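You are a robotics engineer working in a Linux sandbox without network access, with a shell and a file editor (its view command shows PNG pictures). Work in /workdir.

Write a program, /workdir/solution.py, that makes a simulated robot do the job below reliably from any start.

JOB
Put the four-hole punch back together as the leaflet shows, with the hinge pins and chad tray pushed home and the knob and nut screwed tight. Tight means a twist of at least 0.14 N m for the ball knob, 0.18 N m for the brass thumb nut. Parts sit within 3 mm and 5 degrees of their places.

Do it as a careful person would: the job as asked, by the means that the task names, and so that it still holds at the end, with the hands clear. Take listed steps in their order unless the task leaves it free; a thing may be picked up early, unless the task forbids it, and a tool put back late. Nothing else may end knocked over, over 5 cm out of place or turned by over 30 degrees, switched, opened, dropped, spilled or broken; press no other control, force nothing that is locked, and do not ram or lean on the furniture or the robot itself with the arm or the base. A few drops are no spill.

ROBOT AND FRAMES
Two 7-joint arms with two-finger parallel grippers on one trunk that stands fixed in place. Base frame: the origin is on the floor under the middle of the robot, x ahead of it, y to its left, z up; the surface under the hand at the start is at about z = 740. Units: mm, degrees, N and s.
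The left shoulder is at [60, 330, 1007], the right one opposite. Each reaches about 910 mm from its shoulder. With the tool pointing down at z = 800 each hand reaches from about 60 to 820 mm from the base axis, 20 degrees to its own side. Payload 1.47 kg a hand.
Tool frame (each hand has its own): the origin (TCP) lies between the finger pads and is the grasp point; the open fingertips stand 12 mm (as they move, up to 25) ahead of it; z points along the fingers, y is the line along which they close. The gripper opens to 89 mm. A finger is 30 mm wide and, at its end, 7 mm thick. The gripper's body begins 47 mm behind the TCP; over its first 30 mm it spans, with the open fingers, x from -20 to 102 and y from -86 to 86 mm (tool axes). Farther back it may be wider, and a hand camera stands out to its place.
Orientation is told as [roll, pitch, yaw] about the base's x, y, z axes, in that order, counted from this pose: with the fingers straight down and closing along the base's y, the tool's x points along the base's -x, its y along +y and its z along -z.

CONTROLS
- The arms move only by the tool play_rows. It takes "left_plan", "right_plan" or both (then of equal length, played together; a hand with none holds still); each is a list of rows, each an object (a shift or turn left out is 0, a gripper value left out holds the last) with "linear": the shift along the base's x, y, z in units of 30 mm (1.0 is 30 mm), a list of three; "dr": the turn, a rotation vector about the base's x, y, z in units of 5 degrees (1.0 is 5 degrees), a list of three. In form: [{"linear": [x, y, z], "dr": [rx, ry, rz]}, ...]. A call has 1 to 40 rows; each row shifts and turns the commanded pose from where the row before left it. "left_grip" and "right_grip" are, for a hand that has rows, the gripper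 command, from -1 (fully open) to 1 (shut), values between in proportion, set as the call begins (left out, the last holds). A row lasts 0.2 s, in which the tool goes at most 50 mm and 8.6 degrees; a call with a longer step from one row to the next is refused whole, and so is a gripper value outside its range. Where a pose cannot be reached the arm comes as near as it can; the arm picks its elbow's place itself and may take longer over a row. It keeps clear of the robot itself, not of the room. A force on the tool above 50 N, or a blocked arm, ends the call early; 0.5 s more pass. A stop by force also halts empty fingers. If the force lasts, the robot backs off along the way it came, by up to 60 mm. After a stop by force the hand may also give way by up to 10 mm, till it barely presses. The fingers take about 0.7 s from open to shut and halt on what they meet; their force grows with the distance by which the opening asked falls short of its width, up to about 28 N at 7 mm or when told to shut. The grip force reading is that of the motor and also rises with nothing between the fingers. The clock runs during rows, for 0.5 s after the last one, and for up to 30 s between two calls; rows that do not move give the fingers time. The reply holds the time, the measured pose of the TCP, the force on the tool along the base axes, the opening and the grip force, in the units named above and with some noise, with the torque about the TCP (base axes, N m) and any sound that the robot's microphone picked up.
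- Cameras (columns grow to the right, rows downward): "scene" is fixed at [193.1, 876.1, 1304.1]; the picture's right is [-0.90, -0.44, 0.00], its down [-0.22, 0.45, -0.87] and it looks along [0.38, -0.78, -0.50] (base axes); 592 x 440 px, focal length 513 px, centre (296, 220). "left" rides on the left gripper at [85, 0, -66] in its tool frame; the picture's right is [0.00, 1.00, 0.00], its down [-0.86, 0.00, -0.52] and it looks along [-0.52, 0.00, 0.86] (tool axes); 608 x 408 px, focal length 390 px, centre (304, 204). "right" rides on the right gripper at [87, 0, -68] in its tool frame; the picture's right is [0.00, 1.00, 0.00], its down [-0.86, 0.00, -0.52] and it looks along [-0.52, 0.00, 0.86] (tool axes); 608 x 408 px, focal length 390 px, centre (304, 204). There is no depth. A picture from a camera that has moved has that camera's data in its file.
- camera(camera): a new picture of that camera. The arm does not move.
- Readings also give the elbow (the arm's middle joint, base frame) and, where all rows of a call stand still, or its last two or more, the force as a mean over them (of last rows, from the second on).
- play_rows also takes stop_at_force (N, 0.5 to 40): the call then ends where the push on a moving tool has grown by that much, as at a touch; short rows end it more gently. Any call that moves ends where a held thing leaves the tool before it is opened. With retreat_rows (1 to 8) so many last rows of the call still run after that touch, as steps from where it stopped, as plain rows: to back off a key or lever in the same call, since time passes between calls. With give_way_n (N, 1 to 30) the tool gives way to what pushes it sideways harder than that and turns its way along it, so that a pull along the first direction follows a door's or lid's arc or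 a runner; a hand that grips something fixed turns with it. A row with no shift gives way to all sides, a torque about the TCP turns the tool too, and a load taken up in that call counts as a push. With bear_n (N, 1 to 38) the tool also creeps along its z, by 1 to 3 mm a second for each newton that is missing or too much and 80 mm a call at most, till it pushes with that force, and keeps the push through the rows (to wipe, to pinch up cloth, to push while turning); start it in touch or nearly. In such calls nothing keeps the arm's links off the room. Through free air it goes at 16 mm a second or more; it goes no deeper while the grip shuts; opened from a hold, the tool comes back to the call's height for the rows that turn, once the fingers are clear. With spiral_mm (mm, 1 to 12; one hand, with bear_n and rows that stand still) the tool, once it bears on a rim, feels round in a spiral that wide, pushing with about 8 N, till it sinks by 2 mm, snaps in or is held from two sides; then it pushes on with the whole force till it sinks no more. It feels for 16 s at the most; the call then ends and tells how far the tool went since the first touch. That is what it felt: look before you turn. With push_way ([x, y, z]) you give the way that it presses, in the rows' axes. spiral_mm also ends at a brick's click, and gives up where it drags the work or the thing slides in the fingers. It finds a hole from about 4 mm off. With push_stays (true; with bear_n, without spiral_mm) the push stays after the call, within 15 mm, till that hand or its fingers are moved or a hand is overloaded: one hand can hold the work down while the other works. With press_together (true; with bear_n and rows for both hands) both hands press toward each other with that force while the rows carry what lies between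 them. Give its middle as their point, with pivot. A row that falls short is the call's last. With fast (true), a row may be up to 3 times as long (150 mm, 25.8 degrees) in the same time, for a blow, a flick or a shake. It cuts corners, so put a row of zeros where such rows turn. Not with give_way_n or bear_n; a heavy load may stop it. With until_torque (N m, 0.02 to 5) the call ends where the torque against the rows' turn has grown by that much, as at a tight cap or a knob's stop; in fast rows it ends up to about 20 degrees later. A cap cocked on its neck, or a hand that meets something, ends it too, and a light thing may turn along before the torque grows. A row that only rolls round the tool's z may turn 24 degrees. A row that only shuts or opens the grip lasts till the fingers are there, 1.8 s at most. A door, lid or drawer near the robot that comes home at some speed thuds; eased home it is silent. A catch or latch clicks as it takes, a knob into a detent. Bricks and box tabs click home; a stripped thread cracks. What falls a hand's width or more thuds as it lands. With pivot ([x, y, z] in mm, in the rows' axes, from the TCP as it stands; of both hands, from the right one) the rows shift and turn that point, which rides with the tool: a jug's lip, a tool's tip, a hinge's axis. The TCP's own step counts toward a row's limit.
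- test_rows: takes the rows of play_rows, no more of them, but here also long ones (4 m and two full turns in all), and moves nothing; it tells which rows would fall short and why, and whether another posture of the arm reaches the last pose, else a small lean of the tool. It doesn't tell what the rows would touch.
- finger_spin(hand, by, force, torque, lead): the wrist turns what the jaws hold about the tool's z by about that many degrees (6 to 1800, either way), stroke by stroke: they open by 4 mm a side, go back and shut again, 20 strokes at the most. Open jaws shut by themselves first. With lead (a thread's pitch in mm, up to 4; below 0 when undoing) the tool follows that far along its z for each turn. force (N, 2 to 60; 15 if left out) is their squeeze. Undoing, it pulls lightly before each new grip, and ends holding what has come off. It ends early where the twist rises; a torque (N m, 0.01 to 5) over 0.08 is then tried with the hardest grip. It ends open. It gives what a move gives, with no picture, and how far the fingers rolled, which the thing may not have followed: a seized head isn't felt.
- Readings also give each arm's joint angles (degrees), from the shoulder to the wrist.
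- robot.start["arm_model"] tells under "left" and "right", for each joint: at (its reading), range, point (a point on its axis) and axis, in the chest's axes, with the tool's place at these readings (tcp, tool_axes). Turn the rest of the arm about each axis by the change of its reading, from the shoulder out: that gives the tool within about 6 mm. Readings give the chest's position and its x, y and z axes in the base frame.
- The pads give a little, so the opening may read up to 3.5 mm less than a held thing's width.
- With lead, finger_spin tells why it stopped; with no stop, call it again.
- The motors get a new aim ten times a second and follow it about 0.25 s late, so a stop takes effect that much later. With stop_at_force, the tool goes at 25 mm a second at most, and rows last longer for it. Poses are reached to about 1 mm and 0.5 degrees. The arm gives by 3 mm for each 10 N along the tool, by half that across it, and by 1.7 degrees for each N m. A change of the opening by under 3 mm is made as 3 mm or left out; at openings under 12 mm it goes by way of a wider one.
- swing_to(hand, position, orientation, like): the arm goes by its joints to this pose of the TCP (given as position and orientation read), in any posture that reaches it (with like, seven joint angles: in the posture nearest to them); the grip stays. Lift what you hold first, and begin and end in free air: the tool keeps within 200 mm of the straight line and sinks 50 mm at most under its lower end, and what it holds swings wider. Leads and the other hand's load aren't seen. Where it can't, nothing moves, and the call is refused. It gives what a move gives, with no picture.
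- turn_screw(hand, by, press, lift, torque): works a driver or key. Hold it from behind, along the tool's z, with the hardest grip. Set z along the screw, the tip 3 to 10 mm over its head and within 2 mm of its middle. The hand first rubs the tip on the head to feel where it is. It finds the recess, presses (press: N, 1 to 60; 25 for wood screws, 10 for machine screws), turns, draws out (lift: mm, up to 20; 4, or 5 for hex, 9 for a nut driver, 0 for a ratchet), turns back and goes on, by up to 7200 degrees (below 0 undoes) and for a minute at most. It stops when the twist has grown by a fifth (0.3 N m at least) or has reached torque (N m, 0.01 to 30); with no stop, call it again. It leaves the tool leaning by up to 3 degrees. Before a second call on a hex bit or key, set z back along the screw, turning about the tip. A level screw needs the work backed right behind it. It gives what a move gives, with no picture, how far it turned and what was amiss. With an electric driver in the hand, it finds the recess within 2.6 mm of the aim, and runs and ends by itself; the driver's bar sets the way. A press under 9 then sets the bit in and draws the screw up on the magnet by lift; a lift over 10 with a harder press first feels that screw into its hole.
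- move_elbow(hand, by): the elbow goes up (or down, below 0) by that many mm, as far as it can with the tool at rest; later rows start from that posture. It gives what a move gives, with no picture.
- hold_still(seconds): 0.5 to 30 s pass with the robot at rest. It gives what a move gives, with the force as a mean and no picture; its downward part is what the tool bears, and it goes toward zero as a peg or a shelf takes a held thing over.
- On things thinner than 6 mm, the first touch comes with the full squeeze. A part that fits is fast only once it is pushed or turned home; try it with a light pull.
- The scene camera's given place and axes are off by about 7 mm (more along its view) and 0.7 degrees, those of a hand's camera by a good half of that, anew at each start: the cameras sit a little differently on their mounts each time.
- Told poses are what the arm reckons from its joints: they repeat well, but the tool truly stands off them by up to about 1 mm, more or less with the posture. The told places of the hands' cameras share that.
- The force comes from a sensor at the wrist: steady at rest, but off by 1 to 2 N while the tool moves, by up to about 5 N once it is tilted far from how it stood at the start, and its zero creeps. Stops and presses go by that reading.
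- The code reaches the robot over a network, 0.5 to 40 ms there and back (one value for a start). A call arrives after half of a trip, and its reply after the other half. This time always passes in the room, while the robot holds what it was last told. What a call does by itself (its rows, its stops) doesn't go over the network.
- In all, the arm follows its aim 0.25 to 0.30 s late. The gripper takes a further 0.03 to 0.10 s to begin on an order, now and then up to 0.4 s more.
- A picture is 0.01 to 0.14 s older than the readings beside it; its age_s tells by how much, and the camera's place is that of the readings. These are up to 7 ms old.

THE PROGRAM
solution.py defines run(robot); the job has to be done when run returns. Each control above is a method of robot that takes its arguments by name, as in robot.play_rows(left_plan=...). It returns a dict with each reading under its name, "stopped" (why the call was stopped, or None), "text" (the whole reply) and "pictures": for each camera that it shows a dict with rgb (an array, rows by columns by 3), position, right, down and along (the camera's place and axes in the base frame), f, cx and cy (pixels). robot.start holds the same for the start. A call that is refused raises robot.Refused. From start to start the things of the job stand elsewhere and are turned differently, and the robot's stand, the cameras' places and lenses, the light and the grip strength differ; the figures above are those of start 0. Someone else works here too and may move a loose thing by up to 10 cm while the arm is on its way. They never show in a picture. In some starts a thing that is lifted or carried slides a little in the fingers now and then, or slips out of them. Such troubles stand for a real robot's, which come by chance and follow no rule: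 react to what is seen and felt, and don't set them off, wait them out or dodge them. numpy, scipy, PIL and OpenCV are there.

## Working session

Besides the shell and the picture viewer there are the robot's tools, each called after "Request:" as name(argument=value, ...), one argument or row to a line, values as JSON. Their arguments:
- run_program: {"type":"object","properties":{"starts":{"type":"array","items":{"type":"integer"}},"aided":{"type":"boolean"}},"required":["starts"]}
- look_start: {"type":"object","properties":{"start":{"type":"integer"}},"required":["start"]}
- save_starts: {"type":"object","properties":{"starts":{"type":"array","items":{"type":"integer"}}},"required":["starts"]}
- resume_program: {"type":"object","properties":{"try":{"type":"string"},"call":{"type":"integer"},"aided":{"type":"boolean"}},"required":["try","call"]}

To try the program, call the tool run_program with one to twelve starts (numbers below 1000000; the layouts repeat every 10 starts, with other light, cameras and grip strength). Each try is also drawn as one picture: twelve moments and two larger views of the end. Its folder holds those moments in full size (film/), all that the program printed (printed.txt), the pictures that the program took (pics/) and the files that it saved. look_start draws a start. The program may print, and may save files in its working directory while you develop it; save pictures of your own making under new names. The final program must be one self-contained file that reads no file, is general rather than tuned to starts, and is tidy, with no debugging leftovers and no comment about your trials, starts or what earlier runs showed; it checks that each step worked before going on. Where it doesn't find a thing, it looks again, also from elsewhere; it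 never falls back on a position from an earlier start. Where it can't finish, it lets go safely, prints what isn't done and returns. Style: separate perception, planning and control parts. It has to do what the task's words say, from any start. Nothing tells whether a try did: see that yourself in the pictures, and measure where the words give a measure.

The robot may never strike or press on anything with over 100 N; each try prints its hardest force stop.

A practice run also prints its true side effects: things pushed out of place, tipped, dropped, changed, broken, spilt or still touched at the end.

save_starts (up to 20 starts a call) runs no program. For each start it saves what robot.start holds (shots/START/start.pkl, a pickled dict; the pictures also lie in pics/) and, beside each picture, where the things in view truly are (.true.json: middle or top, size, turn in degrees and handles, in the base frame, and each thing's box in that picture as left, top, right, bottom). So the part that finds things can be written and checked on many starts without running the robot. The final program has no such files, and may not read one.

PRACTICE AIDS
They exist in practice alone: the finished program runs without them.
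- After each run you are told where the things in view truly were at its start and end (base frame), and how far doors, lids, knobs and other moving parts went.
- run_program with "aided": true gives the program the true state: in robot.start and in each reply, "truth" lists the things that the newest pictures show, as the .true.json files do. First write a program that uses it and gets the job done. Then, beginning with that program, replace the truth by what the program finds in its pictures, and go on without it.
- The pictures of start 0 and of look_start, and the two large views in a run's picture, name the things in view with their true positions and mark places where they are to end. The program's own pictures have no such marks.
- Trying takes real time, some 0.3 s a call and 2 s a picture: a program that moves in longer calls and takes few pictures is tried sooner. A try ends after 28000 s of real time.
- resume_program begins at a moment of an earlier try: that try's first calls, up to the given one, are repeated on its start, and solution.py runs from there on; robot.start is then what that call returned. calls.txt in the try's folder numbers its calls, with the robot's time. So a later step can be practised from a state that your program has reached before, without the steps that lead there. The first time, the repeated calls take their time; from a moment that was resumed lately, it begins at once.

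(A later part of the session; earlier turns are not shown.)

```bash
cd /workdir/dev; head -c 29000 src/25_scene.py
```

```text
# ======================================================================================
# Perception: the things on the table
# ======================================================================================

class Thing:
    """A part or an obstacle. A loose one has a rest, a fitted one the name of its seat."""

    def __init__(self, kind, pose, rest=None):
        self.kind, self.shape, self.pose, self.rest = kind, kind.shape, pose, rest
        self.seat = None
        self.score = 0.0

    @property
    def centre(self):
        return carry(self.pose, self.shape.centre)

    @property
    def spot(self):
        """The level frame on the table under the middle of a loose thing's footprint."""
        return self.pose @ inverse(self.rest.pose)

    @property
    def usual(self):
        return self.rest in self.kind.rests[:1]

    @property
    def evidence(self):
        """By how much its edges show better than they do by chance. A pin's are faint."""
        return self.score - (0.22 if self.kind is PIN else 0.35)

    @property
    def credit(self):
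        """How far it is to be believed, against others of its kind."""
        return self.score + 0.15 * self.usual

    def lookalikes(self):
        """The other poses, each with its rest, that give much the same footprint."""
        return [(self.spot @ frame(yaw=yaw) @ rest.pose, rest) for rest in self.kind.rests
                for yaw in ((0,) if rest.round else (0, 180))
                if abs(rest.size - self.rest.size) < 2 and (yaw or rest is not self.rest)
                and self.kind not in (SPRING, STOP)]

    def take_nearest_rest(self):
        """Gives a tilted thing the rest that it is nearest to."""
        self.pose, self.rest = max(itertools.product(self.pose @ self.kind.twins, self.kind.rests),
                                   key=lambda pair: pair[0][2, :3] @ pair[1].pose[2, :3])

    def gap_to(self, other, limit):
        return gap_between(self.shape, self.pose, other.shape, other.pose, limit)

    def shown(self, view):
        """The share of it that lies in the view."""
        return view.shows(view.project(carry(self.pose, self.shape.points[::7]))).mean()


def obstacle(shape, pose):
    return Thing(Kind("obstacle", shape, []), pose)


class Chart:
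    """Views laid over one another on level planes, less what known things cover."""

    def __init__(self, views, table, centre, half_size):
        self.views, self.table = views, table
        self.corner, self.extent = centre[:2] - half_size, 2 * np.ones(2) * half_size
        self.unexplained = [view.clear.astype(np.float32) for view in views]

    def explain(self, thing):
        for view, mask in zip(self.views, self.unexplained):
            mask *= 1 - cv2.dilate(view.cover(thing.shape.solids, thing.pose), disc(3))

    def covers(self, thing):
        """Whether the thing lies within the chart, and two views show it well."""
        inside = np.abs((thing.centre[:2] - self.corner) / self.extent - 0.5).max() < 0.42
        shares = [thing.shown(view) for view in self.views]
        return inside and sum(share > (0.5 if thing.kind.large else 0.9) for share in shares) > 1

    def layer(self, colour, level, cell, quorum=1):
        """For each cell, the share of the views that show the colour, and whether any sees it."""
        size = (self.extent / cell).astype(int)
        total = np.zeros((size[1], size[0], 2), np.float32)
        for view, mask in zip(self.views, self.unexplained):
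            pixels = np.float32(view.middle + [[0, 0], [90, 0], [90, 90], [0, 90]])
            cells = (view.on_level(pixels, self.table + level)[:, :2] - self.corner) / cell
            total += cv2.warpPerspective(cv2.merge([view.colours[colour] * mask, mask]),
                                         cv2.getPerspectiveTransform(pixels, np.float32(cells)),
                                         tuple(size))
        return total[..., 0] / np.maximum(total[..., 1], quorum), total[..., 1] > 0.9

    def candidates(self, kind, least):
        """(score, thing) wherever the footprint of one of the kind's rests fits."""
        cell, step, strictness = (4.0, 5, 4) if kind.large else (1.5, 15, 1)
        facing = kind in (BED, STAND)  # their fronts are toward the robot
        for rest in kind.rests:
            shown = self.layer(kind.shape.colour, rest.level, cell)[0] ** strictness
            x, y, width, height = cv2.boundingRect(np.uint8(shown > least))
            if not width:
                continue
            yaws = np.arange(-90, 90, step) if facing else rest.yaws(step)
            scores = np.array([cv2.filter2D(shown[y:y + height, x:x + width], -1,
                                            stencil(rest, yaw, cell),
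                                            borderType=cv2.BORDER_CONSTANT) for yaw in yaws])
            best = scores.max(0)
            for j, i in np.argwhere((best > least) & (best == cv2.dilate(best, disc(6)))):
                spot = frame(*self.corner + cell * np.array([x + i, y + j]), self.table,
                             yaw=yaws[scores[:, j, i].argmax()])
                yield best[j, i], Thing(kind, spot @ rest.pose, rest)
                if not rest.round and not facing:
                    yield best[j, i], Thing(kind, spot @ frame(yaw=180) @ rest.pose, rest)

    def odd_spots(self, levels, rise=0, cell=2.0):
        """(density, point) where the views agree on unexplained edges at one of the levels."""
        layers = [self.layer("odd", level, cell, quorum=2)[0] ** 3 for level in levels]
        layers = np.array([cv2.GaussianBlur(layer, (0, 0), 8 / cell) for layer in layers])
        best = layers.max(0)
        return [(best[j, i], np.r_[self.corner + cell * np.array([i, j]),
                                   self.table + levels[layers[:, j, i].argmax()] + rise])
                for j, i in np.argwhere((best > 0.01) & (best == cv2.dilate(best, disc(6))))]

    def agreement(self, thing):
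        """The shares of its footprint, and of a band around the thing, that show its colour."""
        top = shifted(thing.spot, thing.rest.level * UP)
        shown, area = np.zeros(2), np.ones(2)
        for view, mask in zip(self.views, self.unexplained):
            if thing.shown(view):
                gap = cv2.distanceTransform(1 - view.cover(thing.shape.solids, thing.pose),
                                            cv2.DIST_L2, 3) / view.scale(thing.centre)
                for k, where in enumerate((view.cover(thing.rest.patches, top) > 0,
                                           (gap > 3) & (gap < 7))):
                    shown[k] += view.colours[thing.shape.colour][where] @ mask[where]
                    area[k] += mask[where].sum()
        return shown / area

    def suggests(self, thing):
        fill, spill = self.agreement(thing)
        return fill > 0.45 and fill - spill > 0.4

    def misses(self, thing):
        """Whether the views show the thing's spot, but not the thing."""
        top = carry(thing.spot, [thing.rest.level * UP])
        if not thing.kind.large and not any(sample(mask, view.project(top))[0] > 0.9 for
                                            view, mask in zip(self.views, self.unexplained)):
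            return False
        fill, spill = self.agreement(thing)
        return fill - spill < (0.72 if thing.kind.large else 0.3)


@lru_cache(maxsize=None)
def stencil(rest, yaw, cell):
    """A kernel that gives the mean inside a footprint less the mean around it."""
    half = int(max(np.linalg.norm(p.corners, axis=1).max() for p in rest.patches) / cell) + 5
    inside = np.zeros((8 * half + 4, 8 * half + 4), np.uint8)
    for patch in rest.patches:
        corners = (carry(frame(yaw=yaw), patch.corners)[:, :2] / cell + half) * 4 + 1.5
        cv2.fillConvexPoly(inside, cv2.convexHull(corners.round().astype(np.int32)), 1)
    gap = cv2.distanceTransform(1 - inside, cv2.DIST_L2, 3)
    around = (gap > 4) & (gap < 14)
    kernel = inside / inside.sum() - around / around.sum()
    return np.float32(kernel.reshape(2 * half + 1, 4, -1, 4).sum((1, 3)))


def mark_oddities(view, things, colour):
    """Wipes the things' edges from the view, and marks where other edges and the colour show."""
    tinted, view.wiped = view.colours[colour].copy(), np.zeros_like(view.wiped)
    for thing in things:
        _, pixels, normals = visible_edges(thing.shape, thing.pose, view)
        along = normals[:, ::-1] * [1, -1] * 2 * view.scale(thing.centre)
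        strokes = np.stack([pixels - along, pixels + along], 1).round().astype(np.int32)
        cv2.polylines(view.wiped, list(strokes), False, 1, 3)
        if thing.kind is BED:
            view.wiped |= view.cover([RULER], thing.pose)
        if thing.shape.colour in (colour, "any") or {thing.shape.colour, colour} <= DRAB:
            tinted *= 1 - cv2.dilate(view.cover(thing.shape.solids, thing.pose), disc(3))
    if colour != "steel":  # what shows the colour plainly lies in front of those edges
        plain = cv2.morphologyEx(np.uint8(tinted > 0.7), cv2.MORPH_OPEN, disc(8 * (colour in DRAB)))
        view.wiped &= 1 - cv2.dilate(plain, disc(4))
    view.edge_maps.clear()
    edges = np.uint8(np.linalg.norm(view.directions("channels"), axis=2) > 0.7) & view.clear
    edges &= 1 - cv2.dilate(view.wiped, disc(3))
    view.colours["odd"] = (cv2.dilate(edges, disc(3)) + tinted * (1 - view.wiped)) / 2


def spot_bed(views, table):
    """The rough pose of the bed, or None."""
    found = list(Chart(views, table, np.array([550, 0]), np.array([350, 700])).candidates(BED, 0.3))
    return max(found, key=first)[1].pose if found else None


class Scene:
    """What is known of the table and of the things on it."""

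    def __init__(self, bed):
        self.bed, self.table = bed, bed.pose[2, 3]
        self.things = [bed]
        self.table_outline, self.fences = None, []
        self.mirages = []  # where a part seemed to be in the present step, but was not got
        self.hunches = []  # finds of the present step that were too faint to be taken in
        self.wall = bed.pose @ frame(STAND_DEPTH)  # a cautious guess, till the table is mapped

    def loose(self, kind):
        return [thing for thing in self.things if thing.kind is kind and thing.rest]

    def surplus(self, kind):
        """How many more things of the kind are known than there are."""
        known, needed = ([each.kind for each in group] for group in (self.things, leaflet()))
        return known.count(kind) - max(needed.count(kind), 1)

    def missing(self, kinds=SMALL_KINDS):
        return [kind for kind in kinds if self.surplus(kind) < 0]

    def near(self, thing, margin=80):
        return [other for other in self.things if other is not thing
                and np.linalg.norm(other.centre - thing.centre)
                < other.shape.radius + thing.shape.radius + margin]

    def move_bed(self, pose):
        change = pose @ inverse(self.bed.pose)
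        for thing in self.things:
            if thing.seat or thing is self.bed:
                thing.pose = change @ thing.pose

    def follow_bed(self, views):
        """Finds the bed anew, if the views show it better somewhere else."""
        self.bed.score = edge_score(BED.shape, self.bed.pose, views, self.near(self.bed))
        doubted = self.bed.evidence < 0.05 and max(map(self.bed.shown, views), default=0) > 0.5
        rough = spot_bed(views, self.table) if doubted else None
        if rough is not None:
            pose = fit(BED.shape, rough, views, (5, 5, 0, 0, 0, 8), reaches=COARSE_TO_FINE)
            score = edge_score(BED.shape, pose, views)
            if score > max(self.bed.score + 0.1, 0.35):
                self.move_bed(pose)
                self.bed.score = score

    def fitted(self, seat_name):
        """The part in that seat, or None."""
        return next((thing for thing in self.things if thing.seat == seat_name), None)

    def pose_of(self, seat):
        return (self.fitted(seat.base) if seat.base else self.bed).pose @ seat.place

    def put_in(self, thing, seat, left_out=0):
        thing.pose = shifted(self.pose_of(seat), -left_out * self.bed.pose[:3, :3] @ seat.way)
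        thing.seat, thing.rest = seat.name, None
        self.things.append(thing)

    def settle(self, thing, views, radius=4):
        """Fits a thing that rests on the table to the views that show it best, and scores it."""
        views = [view for view in views if thing.shown(view) > (0.12 if thing.kind.large else 0.6)]
        views.sort(key=lambda view: -thing.shown(view) * view.scale(thing.centre))
        views, others = views[:8 if thing.kind.large else 4], self.near(thing)
        spread = (5, 5, 0, 0, 0, 0 if thing.rest.round else 8)
        if views and thing.kind.large:
            pose = fit(thing.shape, thing.pose, views, spread, others, reaches=COARSE_TO_FINE)
            slides = np.vstack([np.outer(np.arange(-90, 90), pose[:3, k]) for k in (0, 1)])
            pose = search(thing.shape, [pose], views, slides, others)[1]
            thing.pose = fit(thing.shape, pose, views, spread, others)
        elif views:
            poses = [thing.spot @ frame(yaw=turn) @ thing.rest.pose
                     for turn in ((0,) if thing.rest.round else range(-12, 13, 4))]
            pose = search(thing.shape, poses, views, grid(radius, 0.8), others)[1]
            thing.pose = fit(thing.shape, pose, views, spread, others, reaches=(3, 2, 1.5))
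        thing.score = edge_score(thing.shape, thing.pose, views, others)

    def fit_board(self, stand, views):
        """Finds where the leaflet's board stands on its stand, and settles the two together."""
        poses = [stand.pose @ frame(yaw=yaw) for yaw in np.arange(-4, 4.1, 0.5)]
        pose = search(BOARD, poses, views, grid(30, 1), ())[1]
        pose = fit(BOARD, pose, views, (3, 3, 0, 0, 0, 2))
        for _ in range(2):
            stand.shape = stand_shape(inverse(stand.pose) @ pose)
            self.settle(stand, views)

    def standoff(self, thing):
        """The gap to the nearest other thing; below zero if they overlap. The tray is hollow."""
        return min([5] + [max(thing.gap_to(other, 5), 0 if other.kind is TRAY else -5)
                          for other in self.near(thing)])

    def has_room(self, thing):
        """Whether a small part can be where it seems to be."""
        refuted = sum(np.linalg.norm(thing.centre - point) < 15 for point in self.mirages)
        return refuted < 2 and self.standoff(thing) > -3

    def dismiss(self, thing):
        """Forgets a part that could not be taken, and takes note of the place."""
        self.things.remove(thing)
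        self.mirages.append(thing.centre)

    def merit(self, chart, thing, most_spill):
        """Settles the thing, and tells how well the views bear it out; 0 if they don't."""
        self.settle(thing, chart.views)
        if thing.kind is STAND:
            self.fit_board(thing, chart.views)
        fill, spill = chart.agreement(thing)
        plausible = thing.evidence > 0 and fill > 0.45 and (thing.kind.large or (
            (thing.usual or thing.score > 0.31) and spill < most_spill + thing.score ** 3
            and max(map(thing.shown, chart.views)) > 0.9 and self.has_room(thing)))
        return plausible * (thing.score + 0.5 * fill - spill + 0.02 * thing.usual)

    def admit(self, chart, rivals, lenient=False):
        """Takes in the best of several readings of one patch, if the views bear it out."""
        merits = [self.merit(chart, thing, 0.3 if lenient else 0.06) for thing in rivals]
        if max(merits, default=0) > 0:
            self.things.append(rivals[np.argmax(merits)])
            chart.explain(self.things[-1])
        else:
            self.hunches += [thing for thing in rivals if thing.evidence > -0.06 * thing.usual]

    def chart_of(self, thing, views):
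        """A chart in which all but the thing is explained."""
        chart = Chart(views, self.table, thing.centre, 0)
        for other in self.near(thing):
            chart.explain(other)
        return chart

    def confirms(self, thing, view):
        """Fits a loose thing to a close view; tells if it is there, and lies as was thought."""
        def reading(bonus):
            return (support(thing.shape, thing.pose, view, self.near(thing)) + bonus,
                    thing.score, thing.pose, thing.rest)

        self.settle(thing, [view], radius=8)
        if thing.evidence < (0.06 if self.chart_of(thing, [view]).misses(thing) else -0.04):
            self.dismiss(thing)
            return False
        best = thought = reading(6)
        for thing.pose, thing.rest in thing.lookalikes():
            self.settle(thing, [view])
            best = max(best, reading(0), key=first)
        _, thing.score, thing.pose, thing.rest = best
        return best is thought

    def fit_load(self, load, held, pinch, view):
        """The pose of a held part in the tool's frame. From then on the view leaves it out."""
        shape, load.pose = load.shape, view.tool @ held
        others = self.near(load) + [obstacle(fingers(round(view.opening) + 2), view.tool)]
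        clear, view.clear = view.clear, np.ones_like(view.clear)
        pads = view.tool @ pinch
        pose = fit(shape, load.pose, [view], (0.1, 0.3, 0.6, 0.1, 0.2, 0.1), others, pads)
        slides, options = np.outer(np.arange(-12, 5, 0.6), UP), []
        for pitch in range(-60, 61, 3):
            swung = pads @ frame(pitch=pitch) @ inverse(pads) @ pose
            score, slid = search(shape, [swung], [view], slides, others)
            doubt = (0.1 + max(abs(pitch) - 20, 0) / 300) * (2 if load.kind is SPRING else 1)
            options.append((score - doubt, doubt, slid))
        _, doubt, slid = max(options, key=first)
        slid = fit(shape, slid, [view], (0.3, 0.3, 1, 0.1, 2, 0.1), others, pads, (3, 2, 1.5))
        gain = edge_score(shape, slid, [view], others) - edge_score(shape, pose, [view], others)
        load.pose = slid if gain > doubt else pose
        load.score = edge_score(shape, load.pose, [view], others)
        view.clear = clear * (1 - cv2.dilate(view.cover(shape.solids, load.pose), disc(4)))
        return inverse(view.tool) @ load.pose

    def refit(self, seat, views):
        """Fits the bed, and the part that carries the seat, to close views of the seat."""
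        self.move_bed(fit(BED.shape, self.bed.pose, views, (1, 1, 1, 0, 0, 0.2),
                          self.near(self.bed), frame(*self.pose_of(seat)[:3, 3])))
        self.bed.score = edge_score(BED.shape, self.bed.pose, views[-1:], self.near(self.bed))
        if seat.base:
            base = self.fitted(seat.base)
            pivot, play = PLAY[base.kind]
            base.pose = fit(base.shape, base.pose, views, play, self.near(base), base.pose @ pivot)

    def shortfall(self, seat, views):
        """How far the views show the seat's part to stand out, and how clearly they show it."""
        part, way = self.fitted(seat.name), self.bed.pose[:3, :3] @ seat.way
        across = grid(1.2, 0.8, tuple(np.flatnonzero(seat.way == 0))) @ self.bed.pose[:3, :3].T
        shifts = np.vstack([across - out * way for out in np.arange(-1, seat.depth + 3, 0.5)])
        home = self.pose_of(seat)
        score, pose = search(part.shape, [home], views, shifts, self.near(part))
        return (home - pose)[:3, 3] @ way, score

    def shows_fitted(self, seat, view, proud, least):
        """Whether the view shows the part in its seat, standing out by about so much at most.

        A punch pin is grey on grey, so it is known by the top of its spring being hidden.
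        """
        if seat.kind is not PIN:
            out, score = self.shortfall(seat, [view])
            return out < proud + 3.1 and score > least
        spring = self.fitted(seat.name.replace(PIN.name, SPRING.name))
        coils = cv2.erode(view.cover(spring.shape.solids, spring.pose), disc(2)) & view.clear
        cap = view.cover(PIN.shape.solids[1:], self.pose_of(seat))
        hidden, bare = (view.colours["yellow"][coils & part > 0] for part in (cap, 1 - cap))
        return min(hidden.size, bare.size) > 20 and bare.mean() - hidden.mean() > 0.4

    def update(self, views, centre, half_size):
        """Forgets what the views show to be gone, and takes in what is new round the centre."""
        chart = Chart(views, self.table, centre, half_size)
        doubted = [thing for thing in self.things if thing.rest and thing.kind not in (BED, STAND)
                   and chart.covers(thing)]
        self.things = [thing for thing in self.things if thing not in doubted]
        for thing in self.things:
            chart.explain(thing)
        for thing in sorted(doubted, key=lambda thing: -thing.shape.radius):
            before = thing.pose
            self.settle(thing, views, radius=8)
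            if not chart.misses(thing):
                self.admit(chart, [thing], lenient=distance(before, thing.pose) < 2.5)
        first_time = self.table_outline is None
        if first_time:
            self.outline_table(Chart(views, self.table, centre, half_size + 150))
        for kind in self.missing(LARGE_KINDS):
            self.admit(chart, [thing for _, thing in self.candidates(chart, [kind], 0.35)[-8:]])
            if kind.grips and not first_time:
                self.look_for_perched(kind, views, centre, half_size + 40)
        if first_time:
            self.fence_off(Chart(views, self.table, centre, half_size + 150))
        self.admit_small(chart, SMALL_KINDS, 0.5)
        self.admit_small(chart, self.missing(), 0.35)
        for thing in sorted(self.things, key=lambda thing: thing.credit):
            if thing.rest and self.surplus(thing.kind) > 0:
                self.things.remove(thing)

    def candidates(self, chart, kinds, least):
        """(score, thing) for what may lie on the table, by its colour; the likeliest last."""
        return sorted(((score, thing) for kind in kinds
                       for score, thing in chart.candidates(kind, least)
                       if self.in_the_open(thing.spot[None, :3, 3], 6)), key=first)

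    def admit_small(self, chart, kinds, least):
        found = self.candidates(chart, kinds, least)
        while found:
            best, leader = found[-1]
            group = [c for c in found if distance(c[1].spot, leader.spot) < 22]
            found = [c for c in found if c not in group]
            self.admit(chart, [thing for score, thing in group
                               if score > best - 0.2 and chart.suggests(thing)])

    def look_for_perched(self, kind, views, centre, half_size):
        """Looks if a large part has come down aslant on other things, rather than flat."""
        flat, found = self.loose(kind), []
        self.things = [thing for thing in self.things if thing not in flat]
        for rise in (10, 45, 80):
            chart = Chart(views, self.table + rise, centre, half_size)
            for stand in self.loose(STAND):
                chart.explain(stand)
            for _, thing in sorted(chart.candidates(kind, 0.15), key=first)[-4:]:
                self.fit_freely(thing, views, (32, 24, 20, *COARSE_TO_FINE))
                self.fit_freely(thing, views, (5, 4, 3, 2))
                found.append(thing)
        best = max(found, key=lambda thing: thing.score, default=None)
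        least = max([0.1] + [thing.evidence + 0.04 for thing in flat])
        self.things += [best] if best and best.evidence > least else flat

    def fit_freely(self, thing, views, reaches):
        thing.pose = fit(thing.shape, thing.pose, views, (10, 10, 10, 8, 8, 8), reaches=reaches)
        thing.score = edge_score(thing.shape, thing.pose, views, self.near(thing, 30))

    def odd_chart(self, kind, views, centre, half_size):
        """A chart of what known things don't account for, and might be a part of that kind."""
        chart = Chart(views, self.table, centre, half_size)
        for thing in self.things:
            if thing.kind not in DECKS and not thing.seat:
                chart.explain(thing)
        for view in views:
            mark_oddities(view, self.things, kind.shape.colour)
        return chart

    def leads(self, spots, least):
        """The points of those odd spots that lie over the table, the likeliest first."""
        return [point for density, point in sorted(spots, key=first, reverse=True)
                if density > least and self.in_the_open(point[None], 6)]

    def look_for_lying(self, kind, chart):
        """Looks for a small part by its edges, flat on the table or on a deck."""
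        spots, guesses = chart.odd_spots([8], -8), []
        for deck in self.things:
            if deck.kind in DECKS:
                level = deck.pose[2, 3] + DECKS[deck.kind] - self.table
                spots += [(density, point) for density, point in chart.odd_spots([level + 8], -8)
                          if deck.shape.gap(carry(inverse(deck.pose), [point]), 6) < 6]
        for point, rest in itertools.product(self.leads(spots, 0.02)[:10], kind.rests):
            poses = [frame(*point, yaw=yaw) @ rest.pose
                     for yaw in range(0, 1 if rest.round else 360, 12)]
            others = self.near(Thing(kind, poses[0]), 30)
            pose = search(kind.shape, poses, chart.views, grid(18, 1.1), others)[1]
            guesses.append(Thing(kind, pose, rest))
            self.settle(guesses[-1], chart.views)
        return self.admit_best(guesses, chart)

    def look_for_leaning(self, kind, chart, point):
        """Looks for a small part by its edges, turned any way, close to a point."""
        def refine(poses, radius, count):
            shifts = grid(radius, radius / 6.5, (0, 1, 2))
            rough = [search(kind.shape, [pose], chart.views, shifts, ()) for pose in poses]
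            for _, pose in sorted(rough, key=first)[-count:]:
                guesses.append(Thing(kind, pose))
                self.fit_freely(guesses[-1], chart.views, (5, 5, 4, 3, 2, 1.5))
                guesses[-1].take_nearest_rest()
            return max(guesses, key=lambda thing: thing.score)

        def turned(middle, seed):
            return [frame(*middle, *angles) @ frame(*-kind.shape.corners.mean(0))
                    for angles in Rotation.random(600, seed).as_euler("xyz", degrees=True)]

        guesses = []
        best = refine(turned(point, 0), 16, 20)
        if best.evidence > -0.15:
            best = refine(turned(carry(best.pose, kind.shape.corners.mean(0)), 1), 12, 20)
            refine([best.pose] + [pose for pose, _ in best.lookalikes()], 8, 8)
        return self.admit_best(guesses, chart)

    def admit_best(self, guesses, chart):
        """Takes in the clearest guess that is in sight and touches something; tells if it did."""
        for thing in sorted(guesses, key=lambda thing: -thing.score):
            height = carry(thing.pose, thing.shape.corners)[:, 2].min() - self.table
            if (thing.evidence > 0 and -3 < min(height, self.standoff(thing)) < 4
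                    and self.has_room(thing) and chart.covers(thing)
                    and not self.belongs_to_other(thing, chart.views)):
                (self.things if thing.evidence > 0.12 else self.hunches).append(thing)
                return thing in self.things
        return False

    def trust_hunch(self, kind):
        """Takes in the clearest faint find of that kind; tells if there was one."""
        for thing in sorted(self.hunches, key=lambda thing: -thing.credit):
            if thing.kind is kind and self.has_room(thing):
                self.hunches.remove(thing)
                self.things.append(thing)
                return True
        return False

    def belongs_to_other(self, thing, views):
        """Whether its colour goes on over the table beyond it, though no known thing is near."""
        chart, around = self.chart_of(thing, views), np.float32(thing.centre + circle(90))[:, :2]
        patch = cv2.intersectConvexConvex(self.table_outline, around.copy())[1]
        top = Solid([(x, y, z) for x, y in patch[:, 0] for z in (-1, 0)])
        for view, mask in zip(views, chart.unexplained):
            mask *= cv2.erode(view.cover([top], frame(z=self.table)), disc(8))
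        return self.standoff(thing) >= 5 and chart.agreement(thing)[1] > 0.16

    def outline_table(self, chart, cell=4.0):
        shown, seen = chart.layer("any", 0, cell)
        bare = cv2.morphologyEx(np.uint8(seen & (shown < 0.8)), cv2.MORPH_OPEN, disc(4))
        self.table_outline = np.float32(cv2.convexHull(cv2.findNonZero(bare)) * cell + chart.corner)

    def fence_off(self, chart, cell=4.0):
        """Takes note of the wall behind the table, and of bulky things on it that aren't known."""
        for thing in self.things:
            chart.explain(thing)
        taken = np.uint8(chart.layer("any", 0, cell)[0] > 0.8)
        hull = np.int32((self.table_outline - chart.corner) / cell + 0.5)
        taken &= cv
```

```bash
cd /workdir/dev; tail -c +29001 src/25_scene.py; cat src/30_reach.py src/40_arm.py src/60_run.py
```

```text
2.fillConvexPoly(np.zeros_like(taken), hull, 1)
        bulky = cv2.morphologyEx(taken, cv2.MORPH_OPEN, disc(5))
        bulky = cv2.dilate(bulky, disc(3)) & taken
        for contour in cv2.findContours(bulky, cv2.RETR_EXTERNAL, cv2.CHAIN_APPROX_SIMPLE)[0]:
            if cv2.contourArea(contour) > 50:
                corners = cv2.convexHull(contour)[:, 0] * cell + chart.corner
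                fence = Solid([(x, y, z) for x, y in corners for z in (0, FENCE_HEIGHT)])
                self.fences.append(obstacle(Shape([fence], step=8), frame(z=self.table)))
        self.things += self.fences
        stands = self.loose(STAND)
        front = stands[0].pose if stands else self.bed.pose
        depth = ((self.table_outline[:, 0] - front[:2, 3]) @ front[:2, 0]).max()
        self.wall = front @ frame(min(depth, STAND_DEPTH + 5) if stands else depth - 40)

    def screens(self, point, eye):
        """From how many of four places round the eye the leaflet's stand hides the point."""
        return sum(stand.shape.hides(carry(inverse(stand.pose), [point]), place, 0)[0]
                   for stand in self.loose(STAND)
                   for place in carry(inverse(stand.pose), eye) + circle(70, sides=4))

    def wall_gap(self, shape, pose):
        """How far the shape stays from the wall that rises behind the table."""
        return -carry(inverse(self.wall) @ pose, shape.corners)[:, 0].max()

    def in_the_open(self, points, margin):
        """Whether the points lie that far from the table's edge and from the fences."""
        return (all(cv2.pointPolygonTest(self.table_outline, (x, y), True) > margin
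                    for x, y in points[:, :2])
                and all(fence.shape.gap(points * [1, 1, 0], margin) >= margin
                        for fence in self.fences))


# ======================================================================================
# Planning: reach
# ======================================================================================

TOOL_DOWN = np.diag([-1.0, 1.0, -1.0, 1.0])

# stretch: from shoulder to wrist; room: how much nearer the wrist may come to the body;
# bend: of the wrist; twist: of the last joint, 0 and 360 at its ends;
# flip: above 0 where the wrist is bent upward; elbow: its height.
Posture = namedtuple("Posture", "stretch room bend twist flip elbow")


def beyond(value, limit):
    return np.maximum(value - limit, 0)


def tool_pose(position, yaw, pitch=0.0):
    return frame(*position, pitch=pitch, yaw=yaw) @ TOOL_DOWN


def tool_angles(pose):
    return Rotation.from_matrix((pose @ TOOL_DOWN)[:3, :3]).as_euler("xyz", degrees=True)


class Reach:
    """What an arm can do with its elbow up."""

    UPPER_ARM, FOREARM, WRIST_BACK, WRIST_OFFSET = 297.7, 351.2, 247.0, 76.0
    FOREARM_KINK = np.radians(12.6)

    def __init__(self, shoulder):
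        self.shoulder = shoulder
        self.side = np.sign(shoulder[1])

    def posture(self, pose):
        """The posture for a tool pose, or for each in an array of them."""
        axis = pose[..., :3, 2]
        hub = pose[..., :3, 3] - self.WRIST_BACK * axis - self.shoulder
        forearm = ahead = unit(hub * [1, 1, 0])
        for _ in range(3):
            outward = unit(forearm - dot(forearm, axis)[..., None] * axis)
            wrist = hub - self.WRIST_OFFSET * outward
            stretch = np.linalg.norm(wrist, axis=-1)
            cosine = ((stretch ** 2 + self.FOREARM ** 2 - self.UPPER_ARM ** 2)
                      / (2 * stretch * self.FOREARM))
            rise = np.arcsin(wrist[..., 2] / stretch) - np.arccos(np.clip(cosine, -1, 1))
            slope = rise[..., None] - self.FOREARM_KINK
            forearm = unit(wrist * [1, 1, 0]) * np.cos(slope) + UP * np.sin(slope)
        twist = self.side * (bearing(np.einsum("...i,...ij", outward, pose[..., :3, :3])) - 180)
        x, y, z = (wrist + self.shoulder).T
        to_trunk = np.hypot(x, beyond(abs(y), 160))
        to_other_shoulder = np.linalg.norm(hub + self.shoulder * [0, 2, 0], axis=-1)
        return Posture(stretch, np.min([to_trunk, stretch, to_other_shoulder - 80], axis=0) - 175,
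                       angle_between(forearm, axis), (twist + 18) % 360 - 18,
                       -dot(outward, ahead), z - self.FOREARM * np.sin(rise))

    def passable(self, pose):
        posture = self.posture(pose)
        return posture.stretch < 645 and posture.room > -10

    def strain(self, pose):
        """How awkward the pose is: 0 if it is easy, infinite if it is out of reach."""
        stretch, room, bend, twist, flip, _ = self.posture(pose)
        barred = ((stretch > 642) | (room < 0) | (bend < 12)
                  | (stretch > 600) & (abs(twist - 180) > 174))
        return (np.where(barred, np.inf, 0) + beyond(stretch, 610) / 9 + beyond(50, room) / 20
                + beyond(30, bend) / 8 + beyond(abs(twist - 165), 155) / 10 + 5 * beyond(flip, 0))

    def wound_angles(self, pose, twist):
        """The tool's angles, with whole turns added to the yaw to suit the twist."""
        angles = tool_angles(pose)
        expected = bearing(pose[:3, 3] - self.shoulder) + self.side * twist
        angles[2] = expected + wrap(angles[2] - expected)
        return angles

    def path(self, start, last_joint, poses, stride):
        """Poses in short steps from the start through the given ones; short legs go slowly."""
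        position, angles = start[:3, 3], self.wound_angles(start, last_joint + 170)
        for pose in poses:
            shift = pose[:3, 3] - position
            turn = self.wound_angles(pose, self.posture(pose).twist) - angles
            if abs(wrap(turn[2])) < 12 and np.linalg.norm(shift[:2]) < 40:
                turn[2] = wrap(turn[2])
            length = np.linalg.norm(shift)
            count = int(max(length / stride, min(length / 15, 8), np.linalg.norm(turn) / 8) + 0.999)
            for share in np.arange(1, count + 1) / count:
                yield frame(*position + share * shift, *angles + share * turn) @ TOOL_DOWN
            position, angles = position + shift, angles + turn


# ======================================================================================
# Control: the arms
# ======================================================================================

class Trouble(Exception):
    """A step did not work as meant."""


class Lost(Exception):
    """The job cannot be finished."""


class Link:
    """The robot's controls, with its newest readings."""

    def __init__(self, robot):
        self.robot = robot
        self.readings = robot.start

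    def call(self, control, **arguments):
        try:
            reply = getattr(self.robot, control)(**arguments)
        except self.robot.Refused as refusal:
            raise Trouble(f"{control} was refused: {refusal}") from refusal
        if "left_position" in reply:
            self.readings = reply
        return reply


class Arm:
    """One arm with its gripper and camera. `aim` is the pose that it is told to hold."""

    ELBOW_UP = [60, -28, -30, 122, -14, 82, -143]

    def __init__(self, link, name):
        self.link, self.name = link, name
        start = link.robot.start
        shoulder = np.add(start["arm_model"][name]["point"][0], start["chest position"])
        self.reach = Reach(shoulder)
        self.camera = Camera(start["pictures"][name], self.pose)
        self.aim, self.readings_of_aim = self.pose, 1
        self.load = self.resting = None  # the part in the fingers, and how it lay on its spot
        self.grasp = self.held = None  # how it was taken, and its pose in the tool's frame now
        self.setbacks = []  # poses that the arm could not get to in the present step
        self.way_out = self.last_view = None
        self.berth = tool_pose((330, 480 * self.reach.side, 1050), 60 * self.reach.side)
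        self.parked = False

    def reading(self, what):
        return self.link.readings[f"{self.name}_{what}"]

    @property
    def pose(self):
        return frame(*self.reading("position"), *self.reading("orientation")) @ TOOL_DOWN

    @property
    def force(self):
        return np.array(self.reading("force"), float)

    @property
    def opening(self):
        return float(self.reading("width"))

    @property
    def last_joint(self):
        return self.reading("joint angles")[6]

    @property
    def sag(self):
        """How far the elbow is below its highest place."""
        return float(self.reach.posture(self.pose).elbow - self.reading("elbow")[2])

    def reluctance(self, tool):
        """A cost for poses like those that the arm could not get to."""
        return 4 * sum((np.linalg.norm((tool - pose)[..., :3, 3], axis=-1) < 140)
                       & (np.abs(tool - pose)[..., :3, :3].max((-2, -1)) < 0.27)
                       for pose in self.setbacks)

    def look(self):
        reply = self.link.call("camera", camera=self.name)
        self.last_view = View(reply["pictures"][self.name], self.camera, self.opening)
        return self.last_view

    def rows(self, poses, stride):
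        """The rows that lead through the poses, turning the way that the wrist can."""
        return self.rows_through(self.reach.path(self.aim, self.last_joint, poses, stride))

    def rows_through(self, steps):
        rows, last = [], self.aim
        for pose in steps:
            rows.append({"linear": ((pose[:3, 3] - last[:3, 3]) / 30).tolist(),
                         "dr": (turn_between(last, pose) / 5).tolist()})
            last = pose
        return rows

    def play(self, rows, **options):
        return self.link.call("play_rows", **{f"{self.name}_plan": rows}, **options)

    def grip(self, opening):
        return {f"{self.name}_grip": float(np.clip(1 - opening / 44.6, -1, 1))}

    def open_to(self, opening):
        self.play([{}], **self.grip(opening))

    def holds(self):
        return self.load is not None and self.opening > 4

    def check_load(self):
        if self.load and not self.holds():
            raise Trouble(f"the {self.load.kind.name} has slipped from the fingers")

    def give_up(self, why, goal):
        self.aim, self.readings_of_aim = self.pose, 0
        if self.holds() or not self.load:
            self.setbacks.append(goal)
        raise Trouble(f"the {self.name} arm {why}")

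    def could_follow(self, poses):
        """Whether the arm, from its present posture, would keep to a way through the poses."""
        steps = list(self.reach.path(self.aim, self.last_joint, poses, 40))
        rows = self.rows_through(steps[::-(1 + len(steps) // 41)][::-1]) or [{}]
        reply = self.link.call("test_rows", **{f"{self.name}_plan": rows})
        return f"{self.name} hand would fall short" not in reply

    def move(self, *poses, stride=40.0, rest=1):
        """Goes through free air by way of the poses, and rests for so many rows."""
        rows = self.rows(poses, stride) + [{}] * rest
        for start in range(0, len(rows), 40):
            stopped = self.play(rows[start:start + 40])["stopped"]
            if stopped:
                self.give_up(stopped, poses[-1])
        self.note_aim(poses[-1])
        self.check_load()

    def raise_elbow(self):
        """Brings the elbow back up if an awkward pose has left it low."""
        if self.sag > 50:
            with contextlib.suppress(Trouble):
                self.link.call("move_elbow", hand=self.name, by=self.sag - 10)

    def untangle(self):
        """Rises as far as it can, and swings by its joints to its berth, elbow up."""
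        inward = 60 * unit((self.berth - self.aim)[:3, 3] * [1, 1, 0])
        try:
            self.move(shifted(self.aim, 50 * UP),
                      shifted(self.aim, inward + (self.berth - self.aim)[2, 3] * UP), stride=15)
        except Trouble:
            self.check_load()
        self.link.call("swing_to", hand=self.name, position=self.berth[:3, 3].tolist(),
                       orientation=tool_angles(self.berth).tolist(), like=self.ELBOW_UP)
        self.aim, self.readings_of_aim, self.parked = self.pose, 0, True
        self.check_load()

    def lift(self):
        self.move(shifted(self.aim, 25 * UP), stride=12, rest=0)

    def note_aim(self, meant):
        """Updates the aim from where the unloaded tool has come to rest."""
        shift, turn = self.pose[:3, 3] - meant[:3, 3], turn_between(meant, self.pose)
        if np.linalg.norm(shift) > 1.8 or np.linalg.norm(turn) > 1.0:
            self.readings_of_aim = 0
        self.readings_of_aim += 1
        share = max(1 / self.readings_of_aim, 0.25)
        self.aim = shifted(meant, share * shift)
        self.aim[:3, :3] = Rotation.from_rotvec(share * turn, True).as_matrix() @ meant[:3, :3]
        if np.linalg.norm(shift) > 8 or np.linalg.norm(turn) > 5:
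            self.give_up("fell short of its aim", meant)

    def feel(self, goal, force, stride):
        """Goes toward the goal till something pushes back with that force; tells if it did."""
        rows, way = self.rows([goal], stride), unit(goal[:3, 3] - self.aim[:3, 3])
        for start in range(0, len(rows), 40):
            stopped = self.play(rows[start:start + 40], stop_at_force=force)["stopped"]
            if stopped and "as much as was asked" not in stopped:
                self.give_up(stopped, goal)
            if stopped:
                self.aim = shifted(goal, way * ((self.pose[:3, 3] - goal[:3, 3]) @ way))
                return True
        self.note_aim(goal)
        return False

    def reach_for(self, tool):
        """Brings the open fingers round a part, with care."""
        if self.feel(tool, 5, 5):
            self.setbacks.append(tool)
            raise Trouble(f"the {self.name} hand met something")

    def roll(self, angle, opening, step=22.0, **options):
        """Sets the opening and rolls the hand; tells how far, and if the torque stopped it."""
        angle = np.clip(angle, -38 * step, 38 * step)
        count = int(abs(angle) / step) + 1
        row = {"dr": (self.aim[:3, 2] * angle / count / 5).tolist()}
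        stopped = self.play([{}] + [row] * count, **self.grip(opening), **options)["stopped"]
        if stopped and "torque grew" not in stopped:
            self.give_up(stopped, self.aim)
        if stopped:
            angle = bearing((inverse(self.aim) @ self.pose)[:3, 0])
        self.aim = self.aim @ frame(yaw=angle)
        return angle, bool(stopped)




def run(robot):
    job = Job(robot)
    try:
        job.persist(job.explore)
        job.assemble()
    except Lost as reason:
        print(f"Giving up: {reason}.")
    finally:
        job.stand_down()
        left = ", ".join(seat.name for seat in job.left_to_do())
        print(f"Not done: {left}." if left else "The punch is assembled.")
```

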